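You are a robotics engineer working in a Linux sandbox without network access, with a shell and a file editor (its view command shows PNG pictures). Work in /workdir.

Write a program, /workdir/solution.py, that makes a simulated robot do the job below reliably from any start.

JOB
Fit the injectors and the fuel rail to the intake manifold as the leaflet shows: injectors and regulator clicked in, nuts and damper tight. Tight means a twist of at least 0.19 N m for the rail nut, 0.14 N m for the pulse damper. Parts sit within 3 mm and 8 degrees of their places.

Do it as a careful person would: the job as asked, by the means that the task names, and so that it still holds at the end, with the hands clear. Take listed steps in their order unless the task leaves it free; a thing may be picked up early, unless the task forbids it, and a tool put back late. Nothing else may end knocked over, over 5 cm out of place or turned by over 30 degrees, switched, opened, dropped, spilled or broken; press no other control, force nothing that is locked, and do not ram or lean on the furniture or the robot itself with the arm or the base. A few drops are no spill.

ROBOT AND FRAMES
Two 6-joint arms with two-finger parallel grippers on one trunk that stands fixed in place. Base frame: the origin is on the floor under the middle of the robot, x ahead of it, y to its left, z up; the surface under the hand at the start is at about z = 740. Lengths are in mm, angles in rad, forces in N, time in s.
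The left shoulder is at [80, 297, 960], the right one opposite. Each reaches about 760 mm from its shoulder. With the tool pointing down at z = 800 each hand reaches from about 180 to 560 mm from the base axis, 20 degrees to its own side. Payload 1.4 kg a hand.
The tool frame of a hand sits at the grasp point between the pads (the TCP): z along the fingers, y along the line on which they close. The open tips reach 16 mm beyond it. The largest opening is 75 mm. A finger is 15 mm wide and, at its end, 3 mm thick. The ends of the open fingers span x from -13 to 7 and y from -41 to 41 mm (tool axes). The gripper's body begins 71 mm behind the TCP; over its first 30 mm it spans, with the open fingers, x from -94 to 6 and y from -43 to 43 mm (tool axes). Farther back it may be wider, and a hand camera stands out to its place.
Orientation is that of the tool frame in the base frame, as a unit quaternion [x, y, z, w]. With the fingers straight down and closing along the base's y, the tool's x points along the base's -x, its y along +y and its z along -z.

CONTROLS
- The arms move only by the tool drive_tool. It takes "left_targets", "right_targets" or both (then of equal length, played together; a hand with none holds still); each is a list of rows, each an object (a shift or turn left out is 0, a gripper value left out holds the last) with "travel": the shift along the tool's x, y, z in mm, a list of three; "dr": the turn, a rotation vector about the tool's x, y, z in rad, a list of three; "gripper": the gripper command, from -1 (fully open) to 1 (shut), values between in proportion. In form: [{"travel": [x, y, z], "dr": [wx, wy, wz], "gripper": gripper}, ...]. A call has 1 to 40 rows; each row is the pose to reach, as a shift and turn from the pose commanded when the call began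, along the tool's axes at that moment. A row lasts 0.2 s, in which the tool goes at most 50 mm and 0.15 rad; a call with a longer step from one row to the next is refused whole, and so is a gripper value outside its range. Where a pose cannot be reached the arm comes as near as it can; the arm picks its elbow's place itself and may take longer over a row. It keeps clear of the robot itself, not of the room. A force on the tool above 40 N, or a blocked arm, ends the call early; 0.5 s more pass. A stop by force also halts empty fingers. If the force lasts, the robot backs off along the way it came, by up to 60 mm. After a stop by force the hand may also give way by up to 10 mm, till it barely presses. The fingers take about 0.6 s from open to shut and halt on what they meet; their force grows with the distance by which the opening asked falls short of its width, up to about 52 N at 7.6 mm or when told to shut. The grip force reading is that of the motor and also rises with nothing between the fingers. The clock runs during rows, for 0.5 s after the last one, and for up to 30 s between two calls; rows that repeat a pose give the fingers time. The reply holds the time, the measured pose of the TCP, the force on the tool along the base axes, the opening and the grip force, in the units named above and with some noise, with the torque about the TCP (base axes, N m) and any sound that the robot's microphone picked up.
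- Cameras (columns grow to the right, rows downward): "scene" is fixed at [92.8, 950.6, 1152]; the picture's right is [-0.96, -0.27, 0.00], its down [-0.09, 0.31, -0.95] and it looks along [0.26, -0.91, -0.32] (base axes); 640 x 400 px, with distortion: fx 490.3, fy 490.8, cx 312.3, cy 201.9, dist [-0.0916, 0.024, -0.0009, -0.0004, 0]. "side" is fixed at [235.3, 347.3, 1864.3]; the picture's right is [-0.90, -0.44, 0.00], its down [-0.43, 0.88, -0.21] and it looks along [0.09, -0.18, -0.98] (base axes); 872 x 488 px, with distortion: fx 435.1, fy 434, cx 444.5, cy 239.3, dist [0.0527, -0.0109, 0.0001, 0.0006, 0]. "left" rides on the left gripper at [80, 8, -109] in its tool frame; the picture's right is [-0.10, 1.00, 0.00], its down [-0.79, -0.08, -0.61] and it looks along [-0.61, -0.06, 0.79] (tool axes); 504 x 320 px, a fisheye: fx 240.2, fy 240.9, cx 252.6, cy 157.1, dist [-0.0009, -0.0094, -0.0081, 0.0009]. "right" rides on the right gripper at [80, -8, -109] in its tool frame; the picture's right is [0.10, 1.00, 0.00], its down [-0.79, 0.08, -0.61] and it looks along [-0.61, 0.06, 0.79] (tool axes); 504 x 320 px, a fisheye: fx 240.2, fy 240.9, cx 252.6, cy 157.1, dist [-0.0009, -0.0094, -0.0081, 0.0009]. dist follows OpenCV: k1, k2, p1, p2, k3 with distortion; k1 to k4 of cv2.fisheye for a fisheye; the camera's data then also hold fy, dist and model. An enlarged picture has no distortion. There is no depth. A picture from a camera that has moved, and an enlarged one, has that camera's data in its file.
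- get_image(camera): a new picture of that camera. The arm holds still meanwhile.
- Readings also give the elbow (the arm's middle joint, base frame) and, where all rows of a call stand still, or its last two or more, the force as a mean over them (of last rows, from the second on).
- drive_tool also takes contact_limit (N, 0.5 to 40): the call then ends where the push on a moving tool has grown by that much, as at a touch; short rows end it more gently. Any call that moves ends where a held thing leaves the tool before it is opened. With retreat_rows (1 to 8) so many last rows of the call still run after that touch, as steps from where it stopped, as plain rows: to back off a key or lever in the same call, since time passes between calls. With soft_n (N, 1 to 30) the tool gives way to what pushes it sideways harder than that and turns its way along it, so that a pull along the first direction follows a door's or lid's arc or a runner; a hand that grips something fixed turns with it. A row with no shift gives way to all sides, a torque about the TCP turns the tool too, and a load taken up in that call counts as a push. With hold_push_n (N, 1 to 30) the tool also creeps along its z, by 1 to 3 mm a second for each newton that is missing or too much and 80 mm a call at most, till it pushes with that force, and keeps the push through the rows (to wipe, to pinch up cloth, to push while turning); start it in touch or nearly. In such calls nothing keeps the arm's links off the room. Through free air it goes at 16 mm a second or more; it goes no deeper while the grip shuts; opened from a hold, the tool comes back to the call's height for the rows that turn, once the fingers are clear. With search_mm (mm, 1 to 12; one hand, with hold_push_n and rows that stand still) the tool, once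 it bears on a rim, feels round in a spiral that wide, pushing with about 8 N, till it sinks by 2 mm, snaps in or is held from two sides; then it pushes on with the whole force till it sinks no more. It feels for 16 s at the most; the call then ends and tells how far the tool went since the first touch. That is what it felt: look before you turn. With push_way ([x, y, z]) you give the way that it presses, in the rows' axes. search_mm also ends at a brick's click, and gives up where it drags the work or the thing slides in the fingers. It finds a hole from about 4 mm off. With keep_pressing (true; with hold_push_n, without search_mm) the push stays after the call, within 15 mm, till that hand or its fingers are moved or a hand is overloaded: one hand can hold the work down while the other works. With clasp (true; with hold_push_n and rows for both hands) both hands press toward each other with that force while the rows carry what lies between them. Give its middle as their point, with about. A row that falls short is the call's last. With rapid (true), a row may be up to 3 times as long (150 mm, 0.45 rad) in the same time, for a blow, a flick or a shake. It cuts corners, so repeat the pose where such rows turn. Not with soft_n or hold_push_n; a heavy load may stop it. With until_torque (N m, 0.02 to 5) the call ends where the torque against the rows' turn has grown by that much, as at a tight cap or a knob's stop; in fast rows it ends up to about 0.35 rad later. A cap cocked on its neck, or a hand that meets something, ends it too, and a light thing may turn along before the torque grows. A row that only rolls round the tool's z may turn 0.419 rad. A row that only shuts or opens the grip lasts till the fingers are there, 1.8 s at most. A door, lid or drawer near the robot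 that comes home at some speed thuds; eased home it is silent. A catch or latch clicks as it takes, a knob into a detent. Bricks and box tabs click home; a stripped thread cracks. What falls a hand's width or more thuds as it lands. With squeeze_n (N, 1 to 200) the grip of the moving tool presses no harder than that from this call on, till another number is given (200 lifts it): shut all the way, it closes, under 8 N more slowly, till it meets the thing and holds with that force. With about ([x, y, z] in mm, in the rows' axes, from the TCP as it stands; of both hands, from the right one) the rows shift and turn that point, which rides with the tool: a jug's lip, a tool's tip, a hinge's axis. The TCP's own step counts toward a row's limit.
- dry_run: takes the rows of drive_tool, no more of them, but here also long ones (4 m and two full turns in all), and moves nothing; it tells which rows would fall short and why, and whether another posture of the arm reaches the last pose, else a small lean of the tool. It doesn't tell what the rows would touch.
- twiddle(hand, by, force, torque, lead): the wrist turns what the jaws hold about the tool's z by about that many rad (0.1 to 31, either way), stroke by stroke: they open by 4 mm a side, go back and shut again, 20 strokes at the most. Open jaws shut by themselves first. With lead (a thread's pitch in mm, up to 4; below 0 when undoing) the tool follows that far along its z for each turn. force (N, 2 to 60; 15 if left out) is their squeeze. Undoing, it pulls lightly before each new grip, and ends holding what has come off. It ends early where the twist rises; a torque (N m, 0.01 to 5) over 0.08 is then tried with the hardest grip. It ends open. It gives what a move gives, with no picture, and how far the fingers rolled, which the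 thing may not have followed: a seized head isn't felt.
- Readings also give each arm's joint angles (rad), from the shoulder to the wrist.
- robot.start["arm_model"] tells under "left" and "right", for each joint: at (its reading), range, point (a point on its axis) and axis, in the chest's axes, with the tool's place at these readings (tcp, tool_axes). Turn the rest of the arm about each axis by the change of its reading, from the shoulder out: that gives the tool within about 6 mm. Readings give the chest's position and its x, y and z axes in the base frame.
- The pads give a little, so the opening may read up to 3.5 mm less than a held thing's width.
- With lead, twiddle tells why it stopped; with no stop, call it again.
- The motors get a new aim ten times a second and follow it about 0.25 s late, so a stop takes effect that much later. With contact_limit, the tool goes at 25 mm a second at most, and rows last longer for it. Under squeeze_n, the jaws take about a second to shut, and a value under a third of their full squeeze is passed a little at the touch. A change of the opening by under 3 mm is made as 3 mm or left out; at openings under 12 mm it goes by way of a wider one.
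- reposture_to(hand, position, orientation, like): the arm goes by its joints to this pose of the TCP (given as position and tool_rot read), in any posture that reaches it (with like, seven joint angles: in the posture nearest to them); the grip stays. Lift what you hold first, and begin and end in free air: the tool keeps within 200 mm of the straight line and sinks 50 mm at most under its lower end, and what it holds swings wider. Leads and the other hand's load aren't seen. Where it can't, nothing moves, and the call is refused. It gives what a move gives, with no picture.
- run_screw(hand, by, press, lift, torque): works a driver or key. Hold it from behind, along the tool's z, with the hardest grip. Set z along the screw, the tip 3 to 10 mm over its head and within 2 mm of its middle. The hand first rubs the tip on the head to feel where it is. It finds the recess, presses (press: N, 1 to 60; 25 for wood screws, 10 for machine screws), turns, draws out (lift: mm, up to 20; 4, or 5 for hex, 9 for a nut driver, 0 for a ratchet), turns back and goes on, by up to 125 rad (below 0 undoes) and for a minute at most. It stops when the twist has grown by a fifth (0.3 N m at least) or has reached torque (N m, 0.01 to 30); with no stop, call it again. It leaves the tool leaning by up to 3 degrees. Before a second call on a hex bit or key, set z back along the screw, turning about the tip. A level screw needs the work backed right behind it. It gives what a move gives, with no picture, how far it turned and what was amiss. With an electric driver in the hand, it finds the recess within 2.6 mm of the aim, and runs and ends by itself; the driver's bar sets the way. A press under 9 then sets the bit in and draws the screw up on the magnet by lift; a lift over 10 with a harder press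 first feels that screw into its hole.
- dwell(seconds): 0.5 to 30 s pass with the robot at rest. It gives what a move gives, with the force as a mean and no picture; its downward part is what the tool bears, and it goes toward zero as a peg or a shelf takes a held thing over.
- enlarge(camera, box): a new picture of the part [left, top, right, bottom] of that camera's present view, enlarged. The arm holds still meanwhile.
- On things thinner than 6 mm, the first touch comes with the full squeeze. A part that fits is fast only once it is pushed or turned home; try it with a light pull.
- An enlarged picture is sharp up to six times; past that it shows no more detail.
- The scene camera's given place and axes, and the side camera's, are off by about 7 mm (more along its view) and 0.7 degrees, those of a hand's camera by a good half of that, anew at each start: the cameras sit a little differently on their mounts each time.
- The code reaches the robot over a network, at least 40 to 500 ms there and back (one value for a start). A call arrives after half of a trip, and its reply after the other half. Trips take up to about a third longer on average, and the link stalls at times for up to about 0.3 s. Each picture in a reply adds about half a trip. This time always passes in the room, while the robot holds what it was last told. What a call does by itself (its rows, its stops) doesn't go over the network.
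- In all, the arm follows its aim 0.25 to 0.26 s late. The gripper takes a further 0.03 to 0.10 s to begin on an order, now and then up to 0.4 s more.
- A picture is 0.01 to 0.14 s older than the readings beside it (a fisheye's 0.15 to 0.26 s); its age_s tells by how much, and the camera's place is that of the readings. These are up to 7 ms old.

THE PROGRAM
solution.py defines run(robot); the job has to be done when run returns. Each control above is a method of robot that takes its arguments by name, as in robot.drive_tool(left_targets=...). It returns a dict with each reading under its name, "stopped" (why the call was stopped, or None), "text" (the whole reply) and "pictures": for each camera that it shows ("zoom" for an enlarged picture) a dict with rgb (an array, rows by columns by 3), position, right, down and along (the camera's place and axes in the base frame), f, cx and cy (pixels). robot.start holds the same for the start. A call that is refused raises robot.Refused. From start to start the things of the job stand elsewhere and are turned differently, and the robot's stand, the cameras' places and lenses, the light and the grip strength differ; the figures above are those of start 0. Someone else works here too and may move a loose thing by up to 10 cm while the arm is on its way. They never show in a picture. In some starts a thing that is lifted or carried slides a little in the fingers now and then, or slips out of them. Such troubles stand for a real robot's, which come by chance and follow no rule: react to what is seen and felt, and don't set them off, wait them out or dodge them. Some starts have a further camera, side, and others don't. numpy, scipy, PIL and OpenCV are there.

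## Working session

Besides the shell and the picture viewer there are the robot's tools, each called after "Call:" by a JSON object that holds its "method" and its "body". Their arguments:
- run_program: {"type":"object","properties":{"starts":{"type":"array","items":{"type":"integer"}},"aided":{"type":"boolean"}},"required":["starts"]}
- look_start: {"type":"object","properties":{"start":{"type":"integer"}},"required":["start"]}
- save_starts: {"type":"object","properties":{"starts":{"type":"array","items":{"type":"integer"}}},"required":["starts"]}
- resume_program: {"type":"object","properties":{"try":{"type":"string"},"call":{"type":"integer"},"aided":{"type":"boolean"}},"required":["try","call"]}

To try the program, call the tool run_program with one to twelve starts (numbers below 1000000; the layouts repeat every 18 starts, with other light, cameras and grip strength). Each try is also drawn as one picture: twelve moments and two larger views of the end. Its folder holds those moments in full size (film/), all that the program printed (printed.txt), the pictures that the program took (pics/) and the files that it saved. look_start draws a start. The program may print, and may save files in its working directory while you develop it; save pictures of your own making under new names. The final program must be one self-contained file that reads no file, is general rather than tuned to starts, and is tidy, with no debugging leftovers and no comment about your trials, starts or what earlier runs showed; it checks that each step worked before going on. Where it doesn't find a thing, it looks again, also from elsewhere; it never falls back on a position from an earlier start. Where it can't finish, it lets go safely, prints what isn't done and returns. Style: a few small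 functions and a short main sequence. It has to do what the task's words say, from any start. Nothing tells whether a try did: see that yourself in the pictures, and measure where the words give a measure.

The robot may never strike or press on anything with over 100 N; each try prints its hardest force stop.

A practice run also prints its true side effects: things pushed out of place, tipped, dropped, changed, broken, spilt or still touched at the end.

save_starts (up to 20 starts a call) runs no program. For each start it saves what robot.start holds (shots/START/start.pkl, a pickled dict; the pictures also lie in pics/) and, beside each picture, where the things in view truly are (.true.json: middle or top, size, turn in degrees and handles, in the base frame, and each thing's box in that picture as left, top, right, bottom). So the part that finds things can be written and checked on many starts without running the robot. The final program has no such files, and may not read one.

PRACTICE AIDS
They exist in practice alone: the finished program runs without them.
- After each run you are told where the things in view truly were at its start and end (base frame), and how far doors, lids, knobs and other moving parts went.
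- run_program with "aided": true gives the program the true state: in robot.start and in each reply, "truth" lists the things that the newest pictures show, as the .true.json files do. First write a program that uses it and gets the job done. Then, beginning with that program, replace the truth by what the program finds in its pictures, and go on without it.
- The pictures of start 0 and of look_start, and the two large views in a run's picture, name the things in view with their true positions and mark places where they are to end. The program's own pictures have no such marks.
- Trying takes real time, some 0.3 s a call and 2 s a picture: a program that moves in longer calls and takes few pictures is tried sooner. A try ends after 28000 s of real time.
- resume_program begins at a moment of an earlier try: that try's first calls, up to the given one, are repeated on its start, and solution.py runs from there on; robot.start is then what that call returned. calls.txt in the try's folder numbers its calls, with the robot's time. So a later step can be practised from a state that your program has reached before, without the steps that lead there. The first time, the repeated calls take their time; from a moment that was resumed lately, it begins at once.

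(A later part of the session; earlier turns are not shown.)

```bash
cd /workdir; cat src/c_view.py src/d_arm.py
```

```text
# ---------------------------------------------------------------- pictures

class View:
    """A picture with its lens and the camera's pose (x right, y down, z along the view)."""

    def __init__(self, picture):
        self.rgb = np.ascontiguousarray(picture["rgb"])
        self.model = picture.get("model", "pinhole")
        self.dist = np.asarray(picture.get("dist", np.zeros(5)), float)
        self.focal = np.array([picture["f"], picture.get("fy", picture["f"])], float)
        self.centre = np.array([picture["cx"], picture["cy"]], float)
        self.size = np.array(self.rgb.shape[1::-1])
        self.given = frame(picture["position"], picture["along"], np.asarray(picture["right"], float))
        self.at = self.given
        self.smooth = cv2.GaussianBlur(np.log(self.rgb.astype(np.float32) + 12), (0, 0), 0.8)

    def pixels(self, local):
        """Where points given in the camera's frame show."""
        k, flat, z = self.dist, local[..., :2], local[..., 2:]
        r = np.maximum(norm(flat, axis=-1, keepdims=True), 1e-9)
        if self.model == "fisheye":
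            a = np.minimum(np.arctan2(r, z), 1.45)
            return flat / r * a * np.polyval([k[3], k[2], k[1], k[0], 1], a * a) * self.focal + self.centre
        flat = flat / np.maximum(z, 0.2 * r)
        r2 = np.minimum((flat ** 2).sum(-1, keepdims=True), 2.0)
        skew = 2 * flat * (flat @ k[[3, 2]])[..., None] + r2 * k[[3, 2]]
        return (flat * (1 + k[0] * r2 + k[1] * r2 ** 2) + skew) * self.focal + self.centre

    def project(self, points):
        return self.pixels(apply(inverse(self.at), points))

    def rays(self, pixels):
        flat = (np.asarray(pixels, float).reshape(-1, 1, 2) - self.centre) / self.focal
        if self.model == "fisheye":
            flat = cv2.fisheye.undistortPoints(flat, np.eye(3), self.dist)
        else:
            flat = cv2.undistortPoints(flat, np.eye(3), self.dist)
        return unit(np.c_[flat[:, 0], np.ones(len(flat))]) @ self.at[:3, :3].T

    def on_level(self, pixels, z):
        rays = self.rays(pixels)
        return self.at[:3, 3] + rays * ((z - self.at[2, 3]) / np.minimum(rays[:, 2:], -1e-3))

    def inside(self, pixels, margin=0):
        ok = ((pixels >= margin) & (pixels <= self.size - 1 - margin)).all(-1)
        if self.model == "fisheye":
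            ok &= norm(pixels - self.centre, axis=-1) < 0.485 * self.size[0] - margin
        return ok


def sample(image, pixels):
    p = pixels.astype(np.float32)
    return cv2.remap(image, p[..., 0], p[..., 1], cv2.INTER_LINEAR, borderMode=cv2.BORDER_REPLICATE)


class Outline:
    """The visible edges of a shape in a view, each with the picture's edges that lie near it."""

    def __init__(self, view, shape, local, screens, span, step):
        eye = inverse(local)[:3, 3]
        parts = [solid.outline(eye, step) for solid in shape]
        points, tangents = (np.vstack([part[i] for part in parts]) for i in (0, 1))
        self.index = np.flatnonzero(view.inside(view.pixels(apply(local, points)), 3))
        self.index = self.index[~shape.hides(points[self.index], eye)]
        self.whole = len(self.index)
        for screen, screen_local in screens:
            back = inverse(screen_local)
            self.index = self.index[~screen.hides(apply(back @ local, points[self.index]), back[:3, 3])]
        self.view, self.points = view, points[self.index]
        self.origin = view.pixels(apply(local, self.points))
        along = unit(view.pixels(apply(local, self.points + 0.1 * tangents[self.index])) - self.origin)
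        self.normal = along[:, ::-1] * [1, -1]
        self.offset, self.strength = np.zeros((2, len(self.points), 4))
        if span and len(self.points):
            self.search(along, int(span) + 2)

    def search(self, along, span):
        steps = np.arange(-span, span + 1)
        line = self.origin[:, None] + steps[None, :, None] * self.normal[:, None]
        profile = sum(sample(self.view.smooth, line + k * along[:, None]) for k in (-1.5, 0, 1.5)) / 3
        slope = norm(profile[:, 2:] - profile[:, :-2], axis=-1) * self.view.inside(line[:, 1:-1], 1)
        before, here, after = slope[:, :-2], slope[:, 1:-1], slope[:, 2:]
        peaks = np.where((here > before) & (here >= after), here, 0)
        exact = steps[2:-2] + 0.5 * (before - after) / np.minimum(before - 2 * here + after, -1e-6)
        best = np.argsort(-peaks, axis=1)[:, :4]
        peaks = np.take_along_axis(peaks, best, 1)
        self.offset = np.take_along_axis(exact, best, 1) * (peaks > 0)
        self.strength = peaks ** 2 / (peaks ** 2 + 0.15 ** 2) * np.sqrt(peaks / (peaks[:, :1] + 1e-6))

    def moved(self, local):
        return ((self.view.pixels(apply(local, self.points)) - self.origin) * self.normal).sum(1)

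    def pull(self, moved, sigma):
        """Each point's way to the picture's edge, and how sure that is."""
        gap = self.offset - moved[:, None]
        weight = self.strength * np.exp(-0.5 * (gap / sigma) ** 2)
        total = weight.sum(1)
        return (weight * gap).sum(1) / (total + 1e-9), total / (total + 0.15)


def fit(place, spread, schedule, step=2.0):
    """Adjusts numbers, which are zero give or take their spread, till shapes lie on the pictures' edges.

    place(numbers) lists (view, shape, its pose in the camera's frame, what may hide it). Returns the
    numbers, their covariance and the outlines, each with the sureness of its points.
    """
    spread = np.asarray(spread, float)
    x, eye = np.zeros(len(spread)), np.eye(len(spread))
    for span, sigma in schedule:
        outlines = [Outline(*item, span, step) for item in place(x * spread)]
        slope = np.array([np.concatenate([o.moved(item[2]) for o, item in zip(outlines, place((x + e) * spread))])
                          for e in eye * 1e-3]).T * 1e3
        cuts, move = np.cumsum([len(o.points) for o in outlines])[:-1], np.zeros(len(x))
        for width in np.geomspace(max(span / 2, sigma), sigma, 10):
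            pulls = [o.pull(m, width) for o, m in zip(outlines, np.split(slope @ move, cuts))]
            gap, sure = (np.concatenate(column) for column in zip(*pulls))
            weight = 0.3 * sure / width ** 2
            stiffness = slope.T @ (slope * weight[:, None]) + eye
            move += np.linalg.solve(stiffness, slope.T @ (weight * gap) - x - move)
        x += move
    for outline, (_, sure) in zip(outlines, pulls):
        outline.sure = sure
    return x * spread, np.linalg.inv(stiffness) * np.outer(spread, spread), outlines


# ---------------------------------------------------------------- arms

LINKS, BEND, TCP = np.array([264.0, 252.2, 73.7]), 0.2404, np.array([43.0, 0, 167.0])
LOW = np.array([-2.5, -1.536, 0.035, -1.536, -1.536, -2.059])
HIGH = np.array([2.5, 2.059, 3.054, 1.536, 1.536, 2.059])
# An arm's errors: the pose of its shoulder, its joints' zeros, its hand's pose, and a part that passes as it moves.
ERRORS = np.r_[[12] * 3, [0.02] * 3, [0.015] * 3, [0.06] * 3, [1.5] * 3, [0.007] * 3, [1.2] * 3, [0.004] * 3]
SIGHTING = np.r_[[0.08] * 3, [0.0003] * 3]


class Trouble(Exception):
    """A step has not worked out."""


class Lost(Trouble):
    """A thing is not where it should be."""

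    def __init__(self, thing):
        super().__init__(f"the {thing.kind.name} is not where it was")
        self.thing = thing


def chain(q):
    """The joints' places and the tool's pose, from the shoulder's axis, at the joint angles q."""
    yaw, slopes = turns(Z, q[..., 0]), np.cumsum(q[..., 1:4], -1) - [0, BEND, 0]
    steps = np.stack([np.sin(slopes), 0 * slopes, np.cos(slopes)], -1) * LINKS[:, None]
    points = (np.cumsum(steps, -2) + 20 * X) @ np.swapaxes(yaw, -1, -2)
    rot = yaw @ turns(Y, slopes[..., 2]) @ turns(X, q[..., 4]) @ turns(Z, q[..., 5])
    return points, pose(points[..., 2, :] + rot @ TCP, rot)


def joint_angles(tool):
    """The angles that bring the tool there; the arm is straight where that is too far."""
    wrist = tool[..., :3, 3] - tool[..., :3, :3] @ TCP
    yaw = np.arctan2(wrist[..., 1], wrist[..., 0])
    rot = turns(Z, -yaw) @ tool[..., :3, :3]
    slope = wrap(np.arctan2(rot[..., 0, 2], rot[..., 2, 2]) - 2.3) + 2.3
    out = np.hypot(wrist[..., 0], wrist[..., 1]) - 20 - LINKS[2] * np.sin(slope)
    up = wrist[..., 2] - LINKS[2] * np.cos(slope)
    elbow = np.arccos(np.clip((out ** 2 + up ** 2 - LINKS[0] ** 2 - LINKS[1] ** 2) / (2 * LINKS[0] * LINKS[1]), -1, 1))
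    shoulder = np.arctan2(out, up) - np.arctan2(LINKS[1] * np.sin(elbow), LINKS[0] + LINKS[1] * np.cos(elbow))
    return np.stack([yaw, shoulder, elbow + BEND, slope - shoulder - elbow - BEND,
                     np.arcsin(np.clip(-rot[..., 1, 2], -1, 1)), np.arctan2(rot[..., 1, 0], rot[..., 1, 1])], -1)


def leeway(q):
    """How far the joints are from their stops, and the arm from being straight."""
    straight = (q[..., 2] - BEND - 0.15) / 2
    return np.minimum(np.minimum(np.minimum(q - LOW, HIGH - q).min(-1), straight), 1.3 - np.abs(q[..., 4]))


class Arm:
    """An arm with its camera. It learns how its true pose differs from the readings."""

    def __init__(self, robot, side, things):
        self.robot, self.side, self.things, self.sign = robot, side, things, 1 if side == "left" else -1
        self.shoulder = pose([60, 300 * self.sign, 960])
        self.error, self.doubt = np.zeros(len(ERRORS)), np.diag(ERRORS ** 2)
        self.other, self.load = None, None
        self.note(robot.start)
        self.whole = View(robot.start["pictures"][side])
        self.mount = self.given_mount = inverse(self.read) @ self.whole.given

    def note(self, reply):
        self.reply, self.gap = reply, reply[self.side + "_finger_gap"]
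        self.force, self.moment = (np.array(reply[self.side + key]) for key in ("_force", "_moment"))
        self.set_read(pose(reply[self.side + "_position"], Rotation.from_quat(reply[self.side + "_tool_rot"]).as_matrix()))
        return reply

    def set_read(self, read):
        self.read, self.q = read, joint_angles(inverse(self.shoulder) @ read)
        self.at = self.tool(self.q)

    def base(self):
        return nudged(self.shoulder, self.error[:6])

    def tool(self, q, error=None):
        """The tool's true pose where the joints read q."""
        e = self.error if error is None else error
        return nudged(nudged(self.shoulder, e[:6]) @ chain(q + e[6:12])[1], e[12:18] + e[18:])

    def angles(self, tools):
        """What the joints read where the tool truly has these poses."""
        hand = nudged(np.eye(4), self.error[12:18] + self.error[18:])
        return joint_angles(inverse(self.base()) @ tools @ inverse(hand)) - self.error[6:12]

    def slope(self):
        """How the camera's pose changes with each error."""
        here = self.at @ self.mount
        return np.array([difference(here, self.tool(self.q, self.error + e) @ self.mount) / e.sum()
                         for e in np.diag(ERRORS * 1e-3)]).T

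    def learn(self, camera, doubt):
        """Takes in a measured pose of the camera."""
        before, noise = self.error, doubt + np.diag(SIGHTING ** 2)
        for _ in range(3):
            slope = self.slope()
            gain = self.doubt @ slope.T @ np.linalg.inv(slope @ self.doubt @ slope.T + noise)
            self.error = before + gain @ (difference(self.at @ self.mount, camera) + slope @ (self.error - before))
            self.at = self.tool(self.q)
        self.doubt = self.doubt - gain @ slope @ self.doubt

    def forget(self, q):
        """Lets the passing error fade for a move to the angles q."""
        kept = np.r_[np.ones(18), [np.exp(-(norm(q - self.q) / 0.7) ** 2)] * 6]
        self.error = self.error * kept
        self.doubt = self.doubt * np.outer(kept, kept) + np.diag((1 - kept ** 2) * ERRORS ** 2)

    def drive(self, path, **options):
        """Plays the joint angles of a path as rows; tells whether the call was stopped."""
        steps = difference(self.read, self.shoulder @ chain(np.asarray(path))[1])
        rows = [dict(travel=step[:3].tolist(), dr=step[3:].tolist()) for step in steps]
        return self.note(self.robot.drive_tool(**{self.side + "_targets": rows}, **options))["stopped"]

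    def follow(self, path, pace=1.0):
        """Goes through a dense path of joint angles in free air."""
        reads = self.shoulder @ chain(path)[1]
        steps = difference(reads[:-1], reads[1:])
        rows = np.r_[0, np.cumsum(np.maximum(norm(steps[:, :3], axis=1) / 38, norm(steps[:, 3:], axis=1) / 0.115))] / pace
        marks = np.linspace(0, max(rows[-1] - 0.2, 0), int(rows[-1]) + 2)[1:]
        marks = np.r_[marks, rows[-1]] if rows[-1] > 0.4 else rows[-1:]
        path = np.transpose([np.interp(marks, rows, column) for column in path.T])
        for chunk in np.array_split(path, len(path) // 20 + 1):
            if self.drive(chunk):
                raise Trouble(f"the {self.side} arm was stopped on its way")

    def line(self, target):
        step = difference(self.at, target)
        return self.angles(np.array([nudged(self.at, step * s) for s in np.linspace(0, 1, 12)]))

    def slide(self, target, pace=1.0, within=None):
        """Goes straight to a pose, then corrects till it is within so many mm."""
        self.follow(self.line(target), pace)
        if within:
            self.settle(target, within)

    def settle(self, target, within):
        for _ in range(4):
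            miss = difference(self.at, target)
            if norm(miss[:3]) < within and norm(miss[3:]) < within / 60:
                return
            self.follow(self.line(target))

    def jaws(self, gap, squeeze=200):
        rows = [dict(gripper=float(np.clip(1 - gap / 37.5, -1, 1)))]
        self.note(self.robot.drive_tool(**{self.side + "_targets": rows}, squeeze_n=squeeze))

    def rest(self, seconds=0.5):
        self.note(self.robot.dwell(seconds=seconds))

    def picture(self, point=None, size=None):
        """The camera's whole picture, or the enlarged part that is size mm wide at a point."""
        if point is None:
            view = self.whole = View(self.robot.get_image(camera=self.side)["pictures"][self.side])
        else:
            local = apply(inverse(self.at @ self.mount), point)
            half = np.clip(self.whole.focal[0] * size / 2 / norm(local), 42, 150)
            middle = np.clip(self.whole.pixels(local), half, self.whole.size - half)
            box = np.r_[middle - half, middle + half].round().astype(int).tolist()
            view = View(self.robot.enlarge(camera=self.side, box=box)["pictures"]["zoom"])
        self.set_read(view.given @ inverse(self.given_mount))
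        view.at, view.arm = self.at @ self.mount, self
        view.hand = [(fingers(round(self.gap)), inverse(self.mount))]
        return view
```

```bash
cd /workdir; cat src/e_routes.py src/f_sight.py src/g_find.py
```

```text
# ---------------------------------------------------------------- keeping clear of things

@functools.lru_cache(maxsize=None)
def hand_skin():
    """Points on the shut hand, the room that each needs, and how each moves with the gap."""
    jaws = np.vstack([Shape(*fingers(0)[:2]).skin(6), Shape(*fingers(0)[2:6]).skin(15)])
    points = np.vstack([jaws, Shape(fingers(0)[6], *HAND_BODY).skin(22)])
    travel = np.sign(points) * Y / 2 * (np.arange(len(points)) < len(jaws))[:, None]
    return points, np.clip(0.06 * norm(points - PINCH, axis=1) - 1, 0, 9), travel


def hand_points(gap):
    points, needs, travel = hand_skin()
    return points + travel * gap, needs


def arm_solids(arm, q, gap):
    """The arm as a list of shapes with their poses."""
    joints = np.vstack([[0, 0, -90], chain(q + arm.error[6:12])[0]])
    links = Shape(*[Tube(-25, norm(b - a) + 25, 40, at=frame(a, b - a, Y + 0.1)) for a, b in zip(joints, joints[1:])])
    return [(links, arm.base()), (HAND_BODY, arm.tool(q)), (fingers(round(gap)), arm.tool(q))]


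def obstacles(arm, but=None, other=True):
    """What the arm must keep clear of, as shapes with their poses."""
    out = [(thing.shape, thing.at) for thing in arm.things if thing is not but and thing.arm is not arm]
    out.append((STAND, arm.base() @ inverse(arm.shoulder)))
    return out + (arm_solids(arm.other, arm.other.q, arm.other.gap) if other else [])


def clearance(points, needs, solids, limit=25.0, floor=TABLE):
    """For each set of points, the least room to spare; up to a limit."""
    room = np.minimum((points[..., 2] - floor - needs).min(-1), limit)
    needs = np.broadcast_to(needs, points.shape[1])
    middle = points.mean(1)
    reach = (norm(points - middle[:, None], axis=-1) + needs).max(1)
    for shape, at in solids:
        back = inverse(at)
        outside = norm(np.maximum(np.abs(apply(back, middle) - shape.middle) - shape.high + shape.middle, 0), axis=1)
        near = np.flatnonzero((outside < reach + limit) & (room > -3))
        if len(near):
            local = apply(back, points[near].reshape(-1, 3))
            spare = np.maximum(shape.low - local, local - shape.high).max(1) - np.tile(needs, len(near))
            close = spare < np.repeat(room[near], len(needs))
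            spare[close] = shape.distance(local[close], limit + needs.max()) - np.tile(needs, len(near))[close]
            room[near] = np.minimum(room[near], spare.reshape(len(near), -1).min(1))
    return room


def room_for(arm, q, gap, solids, load=None):
    """The clearance of the arm, and of what it holds, at each of many joint angles."""
    joints, tools = chain(q + arm.error[6:12])
    hand, needs = hand_points(gap)
    if load:
        hand, needs = np.vstack([hand, apply(load.hold, load.kind.skin)]), np.r_[needs, np.zeros(len(load.kind.skin))]
    hand = apply(arm.base() @ tools @ nudged(np.eye(4), arm.error[12:18] + arm.error[18:]), hand)
    links = np.concatenate([joints[:, :1] + np.linspace(0, 1, 7)[:, None] * (joints[:, 1:2] - joints[:, :1]),
                            joints[:, 2:]], 1)
    return np.minimum(clearance(hand, needs, solids), clearance(apply(arm.base(), links), 42.0, solids))


def reachable(q):
    return np.clip(q, LOW + 0.04 + np.eye(6)[2] * 0.4, HIGH - 0.04)


def home(arm):
    return pose([270, 390 * arm.sign, 1010], turn(Z * 0.4 * arm.sign) @ DOWN)


def detours(arm, target):
    """Lists of joint angles to pass on the way to a pose, the shortest first."""
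    def raised(tool, lift):
        return reachable(arm.angles(shifted(tool, Z * lift)))

    yield []
    for lift in (25, 60, 110, 180):
        level = max(arm.at[2, 3], target[2, 3]) + lift
        ends = [raised(tool, level - tool[2, 3]) for tool in (arm.at, target)]
        yield from (ends[:1], ends[1:], ends, [raised(arm.at, lift), raised(target, lift)])
    yield [raised(arm.at, 60), arm.angles(home(arm)), raised(target, 60)]
    chance = np.random.default_rng(0)
    for _ in range(60):
        backs = [raised(tool @ pose(-Z * chance.uniform(0, 60)), chance.uniform(0, 120)) for tool in (arm.at, target)]
        yield [backs[0], reachable((backs[0] + backs[1]) / 2 + chance.normal(0, 0.35, 6)), backs[1]]


def move(arm, target, within=None):
    """Takes the tool to a pose, by a way that keeps clear of everything."""
    arm.forget(arm.angles(target))
    arm.set_read(arm.read)
    solids, best = obstacles(arm), (-np.inf, None)
    for stops in detours(arm, target):
        stops = [arm.q, *stops, arm.angles(target)]
        path = np.vstack([arm.q] + [np.linspace(a, b, int(norm(b - a) / 0.04) + 3)[1:] for a, b in zip(stops, stops[1:])])
        room = room_for(arm, path, arm.gap, solids, arm.load)
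        gone = np.r_[0, np.cumsum(norm(np.diff(chain(path)[1][:, :3, 3], axis=0), axis=1))]
        wanted = np.minimum(np.minimum(room[0] + 0.15 * gone, room[-1] + 0.15 * (gone[-1] - gone)) - 2, 18)
        best = max(best, ((room - wanted).min(), path), key=lambda pair: pair[0])
        if best[0] >= 0:
            break
    if best[0] < -8:
        raise Trouble(f"the {arm.side} arm finds no free way")
    arm.follow(best[1])
    if within:
        arm.settle(target, within)


def park(arm):
    if norm(arm.at[:3, 3] - home(arm)[:3, 3]) > 30:
        move(arm, home(arm))


def unseen(arm, points, eye, but=None):
    """Which of the points are hidden from the eye."""
    return np.any([shape.hides(apply(inverse(at), points), apply(inverse(at), eye))
                   for shape, at in obstacles(arm, but)], axis=0)


def vantage(arm, point, distance, slope=1.1, tried=(), but=None):
    """A pose from which the arm's camera sees the point well, and from another side than those tried."""
    yaw, fall, away = grid(np.arange(-2.2, 2.3, 0.2), np.arange(0.35, 1.6, 0.12), distance * np.array([1, 1.3, 1.7, 2.2])).T
    rays = np.c_[np.cos(fall) * np.cos(yaw), np.cos(fall) * np.sin(yaw), -np.sin(fall)]
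    rots = turns(Z, yaw) @ DOWN @ turns(Y, fall - 1.26)
    eyes = point - rays * away[:, None]
    tools = pose(eyes - rots @ arm.mount[:3, 3], rots)
    q = arm.angles(tools)
    cost = np.abs(fall - slope) + 2 * np.log(away / distance) + 0.2 * np.abs(q[:, 4:]).sum(1) + 0.1 * norm(q - arm.q, axis=1)
    for eye in tried:
        cost += 2 * (rays @ unit(point - eye)) ** 4
    order = [i for i in np.argsort(cost) if leeway(q[i]) > 0.08][:150]
    free = [i for i, room in zip(order, room_for(arm, q[order], arm.gap, obstacles(arm), arm.load)) if room > 20] if order else []
    for i in free:
        if unseen(arm, point + grid([-8, 8], [-8, 8], [4]), eyes[i], but).mean() < 0.3:
            return tools[i]
    return tools[free[0]] if free else None


# ---------------------------------------------------------------- finding things

@functools.lru_cache(maxsize=8)
def edge_maps(view, blur):
    """For each of eight directions, how much more of an edge across it each pixel is than its surroundings."""
    dx, dy = (cv2.Sobel(view.smooth, cv2.CV_32F, *order) / 4 for order in ((1, 0), (0, 1)))
    xx, xy, yy = ((a * b).sum(-1) for a, b in ((dx, dx), (dx, dy), (dy, dy)))
    maps = []
    for a in np.arange(8) * np.pi / 8:
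        share = (xx * np.cos(a) ** 2 + xy * np.sin(2 * a) + yy * np.sin(a) ** 2) / (xx + yy + 1e-9)
        edge = (share ** 3 * (xx + yy) / (xx + yy + 0.04)).astype(np.float32)
        maps.append(cv2.GaussianBlur(edge, (0, 0), blur) - cv2.blur(edge, (41, 41)))
    return np.array(maps)


def screens_for(view, but):
    """What may hide a thing in a view, with poses in the camera's frame."""
    back = inverse(view.at)
    others = [(thing.shape, back @ thing.at) for thing in view.arm.things if thing is not but]
    other_hand = view.arm.other
    return view.hand + others + [(shape, back @ other_hand.at) for shape in (fingers(round(other_hand.gap)), HAND_BODY)]


def edge_scores(view, maps, outline, pixels):
    """How well an outline lies on edges, for many places in the picture of its points."""
    bins = np.round(np.arctan2(outline.normal[:, 1], outline.normal[:, 0]) * 8 / np.pi).astype(int) % 8
    whole = np.clip(pixels.round().astype(int), 0, view.size - 1)
    return (maps[bins, whole[..., 1], whole[..., 0]] * view.inside(pixels)).sum(-1) / (len(bins) + 5)


def sureness(outlines):
    sure = np.concatenate([outline.sure for outline in outlines])
    return sure.sum() / (len(sure) + 8)


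def fit_camera(views, manifold, camera, root, schedule):
    """Fits the camera's pose, which is off by root times standard numbers, to the manifold's edges."""
    screens = screens_for(views[0], manifold)
    numbers, doubt, outlines = fit(
        lambda x: [(view, manifold.shape, inverse(nudged(camera, root @ x)) @ manifold.at, screens) for view in views],
        np.ones(6), schedule, 2.5)
    return sureness(outlines), nudged(camera, root @ numbers), root @ doubt @ root.T


def first_sight(arm, view, manifold, reach):
    """The camera's pose, when both it and the manifold's place are still in much doubt."""
    maps, guesses = edge_maps(view, 2.2), []
    shifts = grid(np.arange(-reach, reach, 4.5), np.arange(-1.4 * reach, 1.4 * reach, 4.5), [0])
    for yaw in np.arange(-0.24, 0.25, 0.04):
        at = manifold.at @ upright([0, 0, 0], yaw)
        outline = Outline(view, manifold.shape, inverse(view.at) @ at, [], 0, 14)
        scores = edge_scores(view, maps, outline, view.project(apply(at, outline.points) + shifts[:, None]))
        guesses += [(scores[i], shifted(at, shifts[i])) for i in np.argsort(-scores)[:60]]
    fits = []
    for _, at in apart(guesses, 25)[:8]:
        camera = manifold.at @ inverse(at) @ view.at
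        root = difference_root(camera, manifold.middle)
        fits.append(fit_camera([view], manifold, camera, root, [(12, 3), (9, 2), (6, 1.3), (3, 0.8)]))
    return max(fits, key=lambda found: found[0])


def difference_root(camera, point):
    """The doubt of a camera that may swing round a point which it sees."""
    swings = [difference(camera, turned(camera, axis * 1e-3, point)) * 70 for axis in np.eye(3)]
    return np.transpose([*np.eye(6)[:3] * 12, *swings])


def apart(guesses, gap):
    """The best guesses (score, pose), without those that lie near a better one."""
    kept = []
    for score, at in sorted(guesses, key=lambda guess: -guess[0]):
        if all(norm(at[:3, 3] - other[:3, 3]) + 40 * norm(at[:3, :3] - other[:3, :3]) > gap for _, other in kept):
            kept.append((score, at))
    return kept


def locate(arm, points, size):
    """Learns from the manifold where the camera truly is. Returns its whole picture and enlarged ones of the points."""
    manifold = arm.things[0]
    arm.rest()
    views = [arm.picture()] + [arm.picture(point, size) for point in points]
    slope = arm.slope()
    root = 2 * np.linalg.cholesky(slope @ arm.doubt @ slope.T + np.diag(SIGHTING ** 2) * 100)
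    sure, camera, doubt = fit_camera(views[:1], manifold, views[0].at, root, [(9, 2), (5, 1.2), (3, 0.8)])
    if sure > 0.45:
        sure, camera, doubt = fit_camera(views, manifold, camera, root, [(8, 1.5), (4, 0.9)])
    if sure > 0.45:
        arm.learn(camera, doubt)
    arm.sure = sure
    for view in views:
        view.at = arm.at @ arm.mount
    return views


def fit_mount(arm):
    """Learns from the fingers' outlines how the camera sits on the hand."""
    views = []
    for gap in (22, 75):
        arm.jaws(gap)
        arm.rest()
        views.append((arm.picture(apply(arm.at, [-8, 0, 0]), 125), fingers(round(arm.gap, 1))))
    mount = arm.mount
    numbers, _, outlines = fit(lambda x: [(view, shape, inverse(nudged(mount, x)), []) for view, shape in views],
                               [3] * 3 + [0.005] * 3, [(32, 6), (16, 3), (7, 1.2), (4, 0.7)], 1.0)
    if sureness(outlines) > 0.4:
        arm.mount = nudged(mount, numbers)
    return sureness(outlines), numbers


# ---------------------------------------------------------------- finding loose things

# Each colour's ranges of hue, saturation and brightness, measured from the manifold's grey.
COLOURS = {"green": (135, 161, 0.33, 9, -9, 9), "red": (-8, 20, 0.4, 9, -9, 9), "orange": (25, 44, 0.48, 9, -9, 9),
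           "wood": (43, 72, 0.2, 0.75, -9, 9), "gold": (63, 110, 0.5, 1.3, -9, 9), "yellow": (70, 95, 1.1, 9, -9, 9),
           "black": (-180, 180, 0, 0.35, -9, -0.9), "silver": (-180, 180, 0, 0.25, -0.35, 9),
           "white": (-180, 180, 0, 0.15, 0.05, 9)}
BASES = (MANIFOLD, SEAL_BOARD, FITTINGS_BOARD, RAIL_REST)


@functools.lru_cache(maxsize=64)
def open_pixels(view):
    """Which pixels the hand does not cover."""
    mask, (shape, local) = np.ones(view.rgb.shape[:2], np.float32), view.hand[0]
    for solid in shape:
        cv2.fillConvexPoly(mask, cv2.convexHull(view.pixels(apply(local, solid.corners)).astype(np.int32)), 0)
    return mask


@functools.lru_cache(maxsize=64)
def coloured(view, colour):
    r, g, b = np.moveaxis(view.smooth - view.arm.grey, -1, 0)
    values = np.degrees(np.arctan2(g - b, r - g)), np.hypot(g - b, r - g), (r + g + b) / 3
    ranges = np.reshape(COLOURS[colour], (3, 2))
    return open_pixels(view) * np.all([(v >= low) & (v <= high) for v, (low, high) in zip(values, ranges)], axis=0)


def in_sight(view, points):
    pixels = view.project(points)
    return view.inside(pixels, 2) & (sample(open_pixels(view), pixels[None])[0] > 0.5)


def first_hit(things, starts, rays):
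    """Where rays that run downward meet the table or what stands on it as a base."""
    heights = np.arange(TABLE + 75, TABLE - 0.5, -1.0)
    points = starts[..., None, :] + rays[..., None, :] * ((heights - starts[..., 2:]) / rays[..., 2:])[..., None]
    hit = points[..., 2] <= TABLE
    for thing in things:
        if thing.kind in BASES:
            hit |= (thing.shape.distance(apply(inverse(thing.at), points.reshape(-1, 3)), 1) <= 0).reshape(hit.shape)
    return points[np.arange(len(points)), hit.argmax(-1)]


def ground(things, points):
    return first_hit(things, np.reshape(points, (-1, 3)), -Z)[:, 2]


def spots(view, kind, count=6):
    """The likeliest places of a thing of this kind, by its colour, that no known thing explains."""
    things, eye = view.arm.things, view.at[:3, 3]
    middle = view.rays(view.size * [0.5, 0.2 if view.model == "fisheye" else 0.5])[0]
    size = view.focal[0] * min(kind.paint.std(0).max() * 0.7, 30) * max(-middle[2], 0.3) / (eye[2] - TABLE)
    share = cv2.GaussianBlur(coloured(view, kind.colour), (0, 0), size)
    tops = (share == ndimage.maximum_filter(share, int(3 * size) + 3)) & (share > 0.08)
    pixels = np.argwhere(tops)[np.argsort(-share[tops])][:80, ::-1]
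    rays = view.rays(np.vstack([view.centre, pixels]))[1:]
    rays = rays[view.inside(pixels, 2) & (rays[:, 2] < -0.3)]
    hits = first_hit(things, eye, rays)
    places = hits + rays * apply(kind.rests[0], kind.paint)[:, 2].mean() / rays[:, 2:]
    free = (np.abs(apply(inverse(things[0].at), places)[:, :2] - [100, 0]) < [340, 650]).all(1)
    for thing in things:
        local = [apply(inverse(thing.at), points) for points in (places, hits)]
        if thing.kind.colour == kind.colour or (thing.kind is MANIFOLD and kind.colour == "silver"):
            free &= ~thing.shape.hides(local[1], apply(inverse(thing.at), eye)) & (thing.shape.distance(local[1], 10) > 3)
        if thing.kind not in BASES:
            free &= thing.shape.distance(local[0], 10) > 2
    return places[free][:count]


def grain_of(kind):
    return float(np.clip(kind.shape.reach / 24, 0.9, 6))


def scan(view, kind, place, rests, yaws=(-np.pi, np.pi)):
    """Guesses (score, pose) of how a thing of the kind rests with its coloured part near a place."""
    grain, scale = grain_of(kind), view.focal[0] / norm(place - view.at[:3, 3])
    edges = edge_maps(view, round(max(grain * scale * 0.8, 1) * 2) / 2)
    colour = cv2.GaussianBlur(coloured(view, kind.colour), (0, 0), max(grain * scale * 0.5, 0.7))
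    shifts, painted = grid(*[np.arange(-10, 11) * grain] * 2), []
    level = np.median(ground(view.arm.things, place + grid([-4, 0, 4], [-4, 0, 4], [0])))

    def pixels(points):
        here = view.project(points)
        return here + np.tensordot(shifts, [view.project(points + axis) - here for axis in (X, Y)], 1)

    for rest in rests:
        twins = max(1, sum(rest[2, :3] @ twin[:3, :3] @ rest[2, :3] > 0.999 for twin in kind.twins))
        step = 2.5 * grain / kind.shape.reach if twins < 12 else 7
        for yaw in np.arange(yaws[0], min(yaws[1], yaws[0] + 2 * np.pi / twins), step):
            at = upright(Z * level, yaw) @ rest
            at = shifted(at, (place - apply(at, kind.paint).mean(0)) * [1, 1, 0])
            painted.append((sample(colour, pixels(apply(at, kind.paint))).mean(1), at))
    enough, guesses = 0.7 * max(shares.max() for shares, _ in painted), []
    for shares, at in painted:
        if shares.max() >= enough:
            outline = Outline(view, kind.shape, inverse(view.at) @ at, [], 0, 2.2 * grain)
            scores = edge_scores(view, edges, outline, pixels(apply(at, outline.points))) + 0.15 * shares
            guesses.append((scores.max(), shifted(at, np.r_[shifts[scores.argmax()], 0])))
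    return apart(guesses, 8 * grain)


def refine(views, thing, spread, spans, axes=None, play=1.5):
    """Fits a thing's pose, which is in doubt by a spread along and about some axes. Returns its quality and pose.

    Pictures taken from elsewhere than the first may each be off by some play.
    """
    shape, at, middle = thing.shape, thing.at, thing.middle
    axes = pose(middle) if axes is None else axes
    screens = [screens_for(view, thing) for view in views]
    scale = max(view.focal[0] / norm(middle - view.at[:3, 3]) for view in views)
    apart_from_first = [norm(view.at[:3, 3] - views[0].at[:3, 3]) > 5 for view in views]

    def moved(x):
        return nudged(axes, x[:6]) @ inverse(axes) @ at

    def placed(x):
        offsets = iter(x[6:].reshape(-1, 3))
        return [(view, shape, inverse(view.at) @ shifted(moved(x), next(offsets) if off else 0), hiding)
                for view, off, hiding in zip(views, apart_from_first, screens)]

    numbers, _, outlines = fit(placed, np.r_[spread, [play] * 3 * sum(apart_from_first)],
                               [(max(span * scale, 3), max(span * scale / 6, 0.7)) for span in spans],
                               np.clip(shape.reach / 40, 0.7, 3))
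    return sureness(outlines) * min(1, 0.5 + tint(views, thing, moved(numbers))), moved(numbers)


def tint(views, thing, at):
    """The share of a thing's coloured part that shows its colour."""
    points, shares = apply(at, thing.kind.paint), []
    for view in views:
        seen = in_sight(view, points)
        for other in view.arm.things:
            if other is not thing:
                seen &= ~other.shape.hides(*[apply(inverse(other.at), p) for p in (points, view.at[:3, 3])])
        shares += list(sample(coloured(view, thing.kind.colour), view.project(points)[None])[0][seen])
    return sum(shares) / (len(shares) + 3)


def identify(views, kind, guesses, known=(0, None)):
    """The best quality and pose that a thing of the kind has, of some guesses and one that is known."""
    grain, slack = grain_of(kind), 0.25 if kind in (INJECTOR, REGULATOR) else 0.06 if kind is RAIL else 0.012
    spread, found = [3 * grain, 3 * grain, 2 + 20 * slack, slack, slack, 0.2], [known]
    for _, at in guesses:
        points = apply(at, kind.skin)
        best = sorted(views, key=lambda view: -in_sight(view, points).mean() / norm(view.at[:3, 3] - at[:3, 3]))[:4]
        found.append(refine(best, Thing(kind, at), spread, [3 * grain, 1.8 * grain, 0.7 * grain]))
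    return max(found, key=lambda pair: pair[0])


def find_large(views, kind):
    """The best quality and pose of a large thing, from whole pictures."""
    seeds = [(view, place) for view in views for place in spots(view, kind, 2)]
    ring = kind.shape.reach * 0.8 * spun(12)[:, :3, 0]
    seeds.sort(key=lambda seed: seed[0].rays(seed[0].project(seed[1]))[0, 2] - in_sight(seed[0], seed[1] + ring).mean())
    chosen = []
    for view, place in seeds:
        if sum(norm(place - other) < 100 for _, other in chosen) < 2:
            chosen.append((view, place))
    return identify(views, kind, [guess for view, place in chosen[:6] for guess in scan(view, kind, place, kind.rests)[:2]])


def find_leaflet(views, manifold):
    places = apply(manifold.at, grid([280, 380], [-180, -60, 60, 180], [140]))
    best = sorted(views, key=lambda view: -in_sight(view, places - [70, 0, 130]).sum())[:2]
    guesses = [guess for view in best for place in places for guess in scan(view, LEAFLET, place, LEAFLET.rests, (-0.5, 0.5))]
    return identify(views, LEAFLET, apart(guesses, 40)[:6])
```

```bash
cd /workdir; cat src/h_survey.py src/i_plan.py
```

```text
# ---------------------------------------------------------------- the bench and what is on it

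SEEN = 0.5
PARTS = {SEAL: 4, INJECTOR: 4, SPACER: 2, NUT: 2, REGULATOR: 1, DAMPER: 1, RAIL: 1, DRIVER: 1}
PINS = {SEAL: (SEAL_BOARD, [(-85, 48), (-61, 16), (-85, -16), (-61, -48)]),
        SPACER: (FITTINGS_BOARD, [(-75, 45.5), (-75, -4.5)]), NUT: (FITTINGS_BOARD, [(-15, 45.5), (-15, -4.5)]),
        DAMPER: (FITTINGS_BOARD, [(-45, -47)]), DRIVER: (FITTINGS_BOARD, [(69.5, -42)])}
LEANING = {INJECTOR: [lying(10 + 35 * abs(slope) - 40 * slope, slope, roll)
                      for slope in (-0.7, -0.35, 0, 0.35, 0.7) for roll in np.arange(8) * np.pi / 4],
           REGULATOR: [lying(20 - 20 * slope, slope, roll) for slope in (-0.8, 0.3) for roll in np.arange(8) * np.pi / 4]}


class Bench:
    """The two arms, the things that are known, and the latest wide pictures."""

    def __init__(self, robot):
        self.manifold = Thing(MANIFOLD, pose([480, -10, TABLE]))
        self.things, self.views = [self.manifold], []
        self.arms = [Arm(robot, side, self.things) for side in ("left", "right")]
        self.arms[0].other, self.arms[1].other = self.arms[::-1]

    def all(self, kind):
        return [thing for thing in self.things if thing.kind is kind]

    def nearest_arms(self, point):
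        return sorted(self.arms, key=lambda arm: norm(arm.shoulder[:3, 3] - point))


@contextlib.contextmanager
def keeping_high(arm):
    """Keeps the arm over the height of whatever may lie on the table."""
    unknown = Thing(Kind("unknown", Box([200, -600, 0], [900, 900, 140])), pose(Z * TABLE))
    arm.things.append(unknown)
    try:
        yield unknown
    finally:
        arm.things.remove(unknown)


def view_from_above(arm, point, distance, slope, tried=()):
    with keeping_high(arm) as unknown:
        target = vantage(arm, point, distance, slope, tried, unknown)
        if target is not None:
            move(arm, target)
    return target is not None


def first_look(arm, manifold, anchor):
    """Finds the manifold. The anchor arm says where it stands; the other learns where it is itself."""
    for out, across, tilt in ((370, 110, 0.15), (400, 180, 0.3), (330, 60, 0.1)):
        with keeping_high(arm):
            move(arm, pose([out, across * arm.sign, 1040], turn(-Z * 0.35 * arm.sign) @ DOWN @ turn(-Y * tilt)))
        arm.rest()
        view = arm.picture()
        sure, camera, doubt = first_sight(arm, view, manifold, 150 if anchor else 70)
        if sure > SEEN:
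            off = (apply(view.at @ inverse(camera), manifold.middle) - manifold.middle) * [anchor, anchor, 0]
            manifold.rest = shifted(manifold.rest, off)
            arm.doubt[:2, :2] += np.eye(2) * (30 if anchor else 10) ** 2
            return arm.learn(shifted(camera, off), doubt)
    raise Trouble("the manifold is not to be seen")


def calibrate(arm, manifold, anchor):
    """Learns the arm's errors and its camera's grey from the manifold. Returns the pictures."""
    first_look(arm, manifold, anchor)
    point, views = apply(manifold.at, [20, 60 * arm.sign, 40]), []
    for slope in (0.8, 1.3, 0.6):
        if view_from_above(arm, point, 300, slope, [view.at[:3, 3] for view in views] + [arm.at[:3, 3]]):
            views.append(locate(arm, [point], 260)[0])
    casting = apply(manifold.at, np.r_[grid([-10, 10], range(-150, 150, 10), [37]), grid([100, 112], range(-150, 140, 10), [66])])
    arm.grey = np.median(np.vstack([sample(view.smooth, view.project(casting)[None])[0][in_sight(view, casting)]
                                    for view in views]), 0)
    if anchor:
        off = np.r_[-arm.error[:2], 0]
        arm.error[:2], manifold.rest = 0, shifted(manifold.rest, off)
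        arm.set_read(arm.read)
        for view in views:
            view.at = shifted(view.at, off)
    return views


def sweep(arm, slope=1.3):
    """Wide pictures of the arm's half of the table."""
    views = []
    for x, y in ((340, 120), (340, 380), (540, 430), (720, 400), (620, 200)):
        if view_from_above(arm, np.array([x, y * arm.sign, TABLE + 10]), 350, slope):
            arm.rest()
            views.append(arm.picture())
    return views


def survey(bench):
    """Calibrates the arms and finds the large things, then the small ones."""
    for arm in bench.arms:
        with keeping_high(arm):
            park(arm)
        fit_mount(arm)
    for arm in bench.arms:
        bench.views += calibrate(arm, bench.manifold, arm is bench.arms[0]) + sweep(arm)
        with keeping_high(arm):
            park(arm)
    for kind, enough in ((SEAL_BOARD, 0.4), (FITTINGS_BOARD, 0.4), (RAIL, 0.45), (RAIL_REST, 0.55), (LEAFLET, 0.4)):
        quality, at = find_leaflet(bench.views, bench.manifold) if kind is LEAFLET else find_large(bench.views, kind)
        if quality > enough:
            bench.things.append(Thing(kind, at))
    for kind in (DRIVER, SPACER, NUT, DAMPER, REGULATOR, SEAL, INJECTOR):
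        search(bench, kind, likely_places(bench, kind, bench.views))


def likely_places(bench, kind, views):
    """Where a thing of the kind may be: on its board's pins, or where its colour shows."""
    board_kind, pins = PINS.get(kind, (None, []))
    places = [apply(board.at, [way * x, way * y, BOARD_TOP + kind.paint[:, 2].mean()]) for board in bench.all(board_kind)
              for way in np.sign(board.at[0, 0]) * np.array([1, -1]) for x, y in pins]
    seen = np.vstack([spots(view, kind) for view in views])
    while len(seen) and len(places) < 2 * len(pins) + 8:
        near = norm(seen[:, None] - seen, axis=-1) < 25
        crowd = near[near.sum(1).argmax()]
        places.append(np.median(seen[crowd], 0))
        seen = seen[~crowd]
    return places


def search(bench, kind, places):
    """Looks closely at the places till all things of the kind are known."""
    for place in places:
        if len(bench.all(kind)) >= PARTS[kind]:
            return
        if all(thing.shape.distance(apply(inverse(thing.at), [place]))[0] > 6 for thing in bench.all(kind)):
            quality, at = inspect(bench, kind, place)
            if quality > SEEN and all(norm(apply(at, kind.shape.middle) - thing.middle) > 10 for thing in bench.all(kind)):
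                bench.things.append(Thing(kind, at))


def close_view(bench, place, size, tried):
    """An enlarged picture of a place, from where an arm is if that will do, else from a new side."""
    around = place + grid([-15, 15], [-15, 15], [5])
    for arm in bench.nearest_arms(place):
        camera = arm.at @ arm.mount
        local = apply(inverse(camera), around)
        near = norm(local, axis=1).max() < 280 and (unit(local)[:, 2] > 0.85).all()
        if tried or not near or fingers(round(arm.gap)).hides(apply(arm.mount, local), arm.mount[:3, 3]).any():
            park(arm.other)
            target = vantage(arm, place, 200, 1.15, tried)
            if target is None:
                continue
            move(arm, target)
            arm.rest()
        return arm.picture(place, size)


def recognise(views, kind, place, before):
    """The best quality and pose of a thing of the kind near a place, given the best one so far."""
    best = identify(views, kind, scan(views[0], kind, place, kind.rests)[:3] + ([before] if before[0] else []))
    for spot in spots(views[0], kind, 3):
        if best[0] < SEEN and 6 < norm(spot - place) < 45:
            best = identify(views, kind, scan(views[0], kind, spot, kind.rests)[:2], best)
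    if kind in LEANING and len(views) > 1 and 0.25 < best[0] < 0.56:
        heading = np.arctan2(best[1][1, 2], best[1][0, 2])
        for yaw in (heading, heading + np.pi):
            guesses = scan(views[0], kind, apply(best[1], kind.paint).mean(0), LEANING[kind], (yaw - 0.45, yaw + 0.45))
            best = identify(views, kind, guesses[:3], best)
    return best


def inspect(bench, kind, place):
    """The best quality and pose of a thing of the kind at a place. What can lean is seen from two sides."""
    views, best = [], (0, None)
    while len(views) < 3:
        view = close_view(bench, place, 2 * kind.shape.reach + 60, [view.at[:3, 3] for view in views])
        if view is None:
            break
        views.insert(0, view)
        best = recognise(views, kind, place, best)
        if best[0] < 0.25 or best[0] > SEEN and (kind not in LEANING or len(views) > 1):
            break
        place = apply(best[1], kind.paint).mean(0)
    return best


# ---------------------------------------------------------------- choosing grips

BACK, SLACK, LIFT = 40.0, 14.0, 30.0
PASSING, NEVER = 4.0, np.inf


@functools.lru_cache(maxsize=None)
def hand_shape(width):
    """The hand with its fingers anywhere between gripping a width and standing open round it."""
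    return Shape(*fingers(width), *fingers(width + SLACK / 2)[:4], *fingers(width + SLACK), *HAND_BODY)


@functools.lru_cache(maxsize=None)
def grasps(kind):
    """The tool's poses, in a thing's frame, in which the fingers can grip it, and the widths that they grip."""
    tilts = np.arange(-10, 11) * 0.3 if kind.sides > 1 else np.arange(-1, 10) * 0.15
    tools, widths = [], []
    for (height, width), side, tilt in itertools.product(kind.stations, spun(kind.sides), tilts):
        tool = kind.spine @ side @ pose(Z * height, DOWN @ turn(-Y * tilt)) @ pose(-PINCH)
        if hand_shape(width).distance(apply(inverse(tool), kind.skin), 1).min() > -0.4:
            tools.append(tool)
            widths.append(width)
    return np.array(tools), np.array(widths, float)


def strain(arm, *stages):
    """What it costs the arm to take the tool through some poses, of which there may be many alternatives."""
    ease = np.min([leeway(arm.angles(tools)) for tools in stages], 0)
    return np.where(ease > 0.05, 0.12 / np.maximum(ease, 0.05), NEVER)


def effort(arm, thing, tools, widths, lift):
    """What it costs to grip or let go of a resting thing, for each of many poses of the tool."""
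    stages = [tools, tools @ pose(-Z * BACK), shifted(tools, Z * lift)]
    cost, widths = strain(arm, *stages), np.broadcast_to(widths, tools.shape[:-2])
    solids, room = obstacles(arm, thing, False), np.full(cost.shape, 25.0)
    for width in np.unique(widths):
        for stage, gap in zip([tools] + stages, np.round([width, width + SLACK, width + SLACK, width])):
            live = (cost < NEVER) & (widths == width) & (room > -1)
            if live.any():
                room[live] = np.minimum(room[live], room_for(arm, arm.angles(stage[live]), gap, solids))
    lean = np.arccos(np.clip(-tools[..., 2, 2], -1, 1))
    return np.where(room > -1, cost + 5 / (np.maximum(room, -1) + 2) + lean ** 2, NEVER)


@functools.lru_cache(maxsize=None)
def meeting_poses():
    """Poses in the air between the arms, in which a thing's middle may change hands."""
    chance = np.random.default_rng(0)
    return pose(chance.uniform([300, -70, 930], [480, 70, 1080], (1200, 3)), Rotation.random(1200, chance).as_matrix())


def meeting_strain(arm, tools):
    """The strain of an arm that meets the other one; it keeps high and to its own side."""
    rear = apply(tools, [[-43, 0, -195], [90, 0, -120]])
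    fine = (rear[..., 2].min(-1) > TABLE + 200) & (rear[..., 0, 1] * arm.sign > 40)
    cost = np.full(fine.shape, NEVER)
    cost[fine] = strain(arm, tools[fine], tools[fine] @ pose(-Z * BACK))
    return cost


def handovers(arm, kind, grasp, width):
    """For each grasp of the other arm, the cost of taking over a thing that is held so, and the thing's pose."""
    tools, widths = grasps(kind)
    places = meeting_poses() @ pose(-kind.shape.middle)
    giving = meeting_strain(arm, places @ grasp)
    best = np.argsort(giving)[:150]
    costs = giving[best, None] + meeting_strain(arm.other, places[best, None] @ tools)
    cost = costs.min(0) + PASSING
    for taken in np.unique(widths):
        live = (cost < NEVER) & (widths == taken)
        for gap in (taken, taken + SLACK):
            hand, needs = hand_points(gap)
            if live.any():
                room = clearance(apply(tools[live], hand), needs, [(hand_shape(width), grasp)], floor=-np.inf)
                cost[live] += np.where(room > 2, 4 / np.maximum(room, 2), NEVER)
            live &= cost < NEVER
    return cost, places[best[costs.argmin(0)]]


def free_spots(bench, thing):
    """Places before the manifold, or on it, where a small thing can stand for the other arm to take."""
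    points = apply(bench.manifold.at, grid(range(-150, 1, 15), range(-176, 177, 22), [400]))
    ring = (thing.shape.high[0] + 3) * spun(8)[:, :3, 0]
    levels = ground(bench.things, points[:, None] + ring).reshape(len(points), -1)
    points[:, 2] = levels.max(1)
    others = [(other.shape, other.at) for other in bench.things if other is not thing]
    room = clearance(points[:, None] + grid([0], [0], [30, 60]), 0.0, others, 30)
    cost = np.abs(points[:, 1]) / 50 + points[:, 0] / 100 - room / 4
    return pose([points[i] for i in np.argsort(cost) if np.ptp(levels[i]) < 1 and room[i] > 20][:6])


class Plan:
    """The cheapest ways to bring a thing to one of some seats: at once, or by way of the other hand.

    A thing that is to be screwed on needs a grip that can turn it by a sweep.
    """

    def __init__(self, bench, thing, seats, lift, sweep=0.0):
        self.bench, self.thing, self.kind, self.lift, self.sweep = bench, thing, thing.kind, lift, sweep
        self.seats = (seats[:, None] @ (spun(24) if len(self.kind.twins) == 6 else self.kind.twins)).reshape(-1, 4, 4)
        self.tools, self.widths = grasps(self.kind)
        self.finish = {arm: self.finishing(arm, self.tools, self.widths).min(0) for arm in bench.arms}
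        self.value = dict(self.finish)
        for arm in bench.arms:
            for i in np.argsort(self.finish[arm])[:3]:
                if self.kind.sides > 1 and self.finish[arm][i] < NEVER:
                    further = self.finish[arm][i] + handovers(arm, self.kind, self.tools[i], self.widths[i])[0]
                    self.value[arm.other] = np.minimum(self.value[arm.other], further)

    def finishing(self, arm, tools, widths):
        """For each seat and grasp, the cost of fitting the thing."""
        turnings = [turned(np.eye(4), -Z * a, np.zeros(3)) for a in np.unique([0, self.sweep])]
        return np.max([effort(arm, self.thing, (self.seats @ t)[:, None] @ tools, widths, self.lift) for t in turnings], 0)

    def stands(self):
        """Poses in which the thing can be set down, and for each arm the cost of going on from there."""
        stands = (free_spots(self.bench, self.thing)[:, None] @ self.kind.twins)
        tools = stands[:, :, None] @ self.tools
        return stands, {arm: (effort(arm, self.thing, tools, self.widths, LIFT) + self.finish[arm]).min((1, 2))
                        for arm in self.bench.arms}

    def passing(self, arm, grasp, width):
        """The cheapest way to give the thing to the other arm: its cost, the thing's pose and that arm's grasp."""
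        if self.kind.sides > 1:
            cost, places = handovers(arm, self.kind, grasp, width)
            i = (cost + self.value[arm.other]).argmin()
            return cost[i] + self.value[arm.other][i], places[i], i
        stands, onward = self.stands
        cost = effort(arm, self.thing, stands @ grasp, width, LIFT) + onward[arm.other][:, None] + PASSING
        return cost.min(), stands.reshape(-1, 4, 4)[cost.argmin()], None

    def pick(self, thing):
        """The cheapest way to take up a thing: its cost, the arm, the grasp and its width."""
        tools, options, best = self.kind.twins[:, None] @ self.tools, [], (NEVER, None, None, None)
        for arm in self.bench.arms:
            cost = effort(arm, thing, thing.at @ tools, self.widths, LIFT)
            options += [(cost[twin, i], arm, twin, i) for i, twin in enumerate(cost.argmin(0)) if cost[twin, i] < NEVER]
        least = {arm: PASSING + self.value[arm.other].min() for arm in self.bench.arms}
        options.sort(key=lambda option: option[0] + min(self.finish[option[1]][option[3]], least[option[1]]))
        for count, (cost, arm, twin, i) in enumerate(options):
            onward = self.finish[arm][i]
            if least[arm] < min(onward, best[0] - cost) and (count < 12 or best[0] == NEVER):
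                onward = min(onward, self.passing(arm, self.tools[i], self.widths[i])[0])
            if cost + onward < best[0]:
                best = cost + onward, arm, tools[twin, i], self.widths[i]
        return best
```

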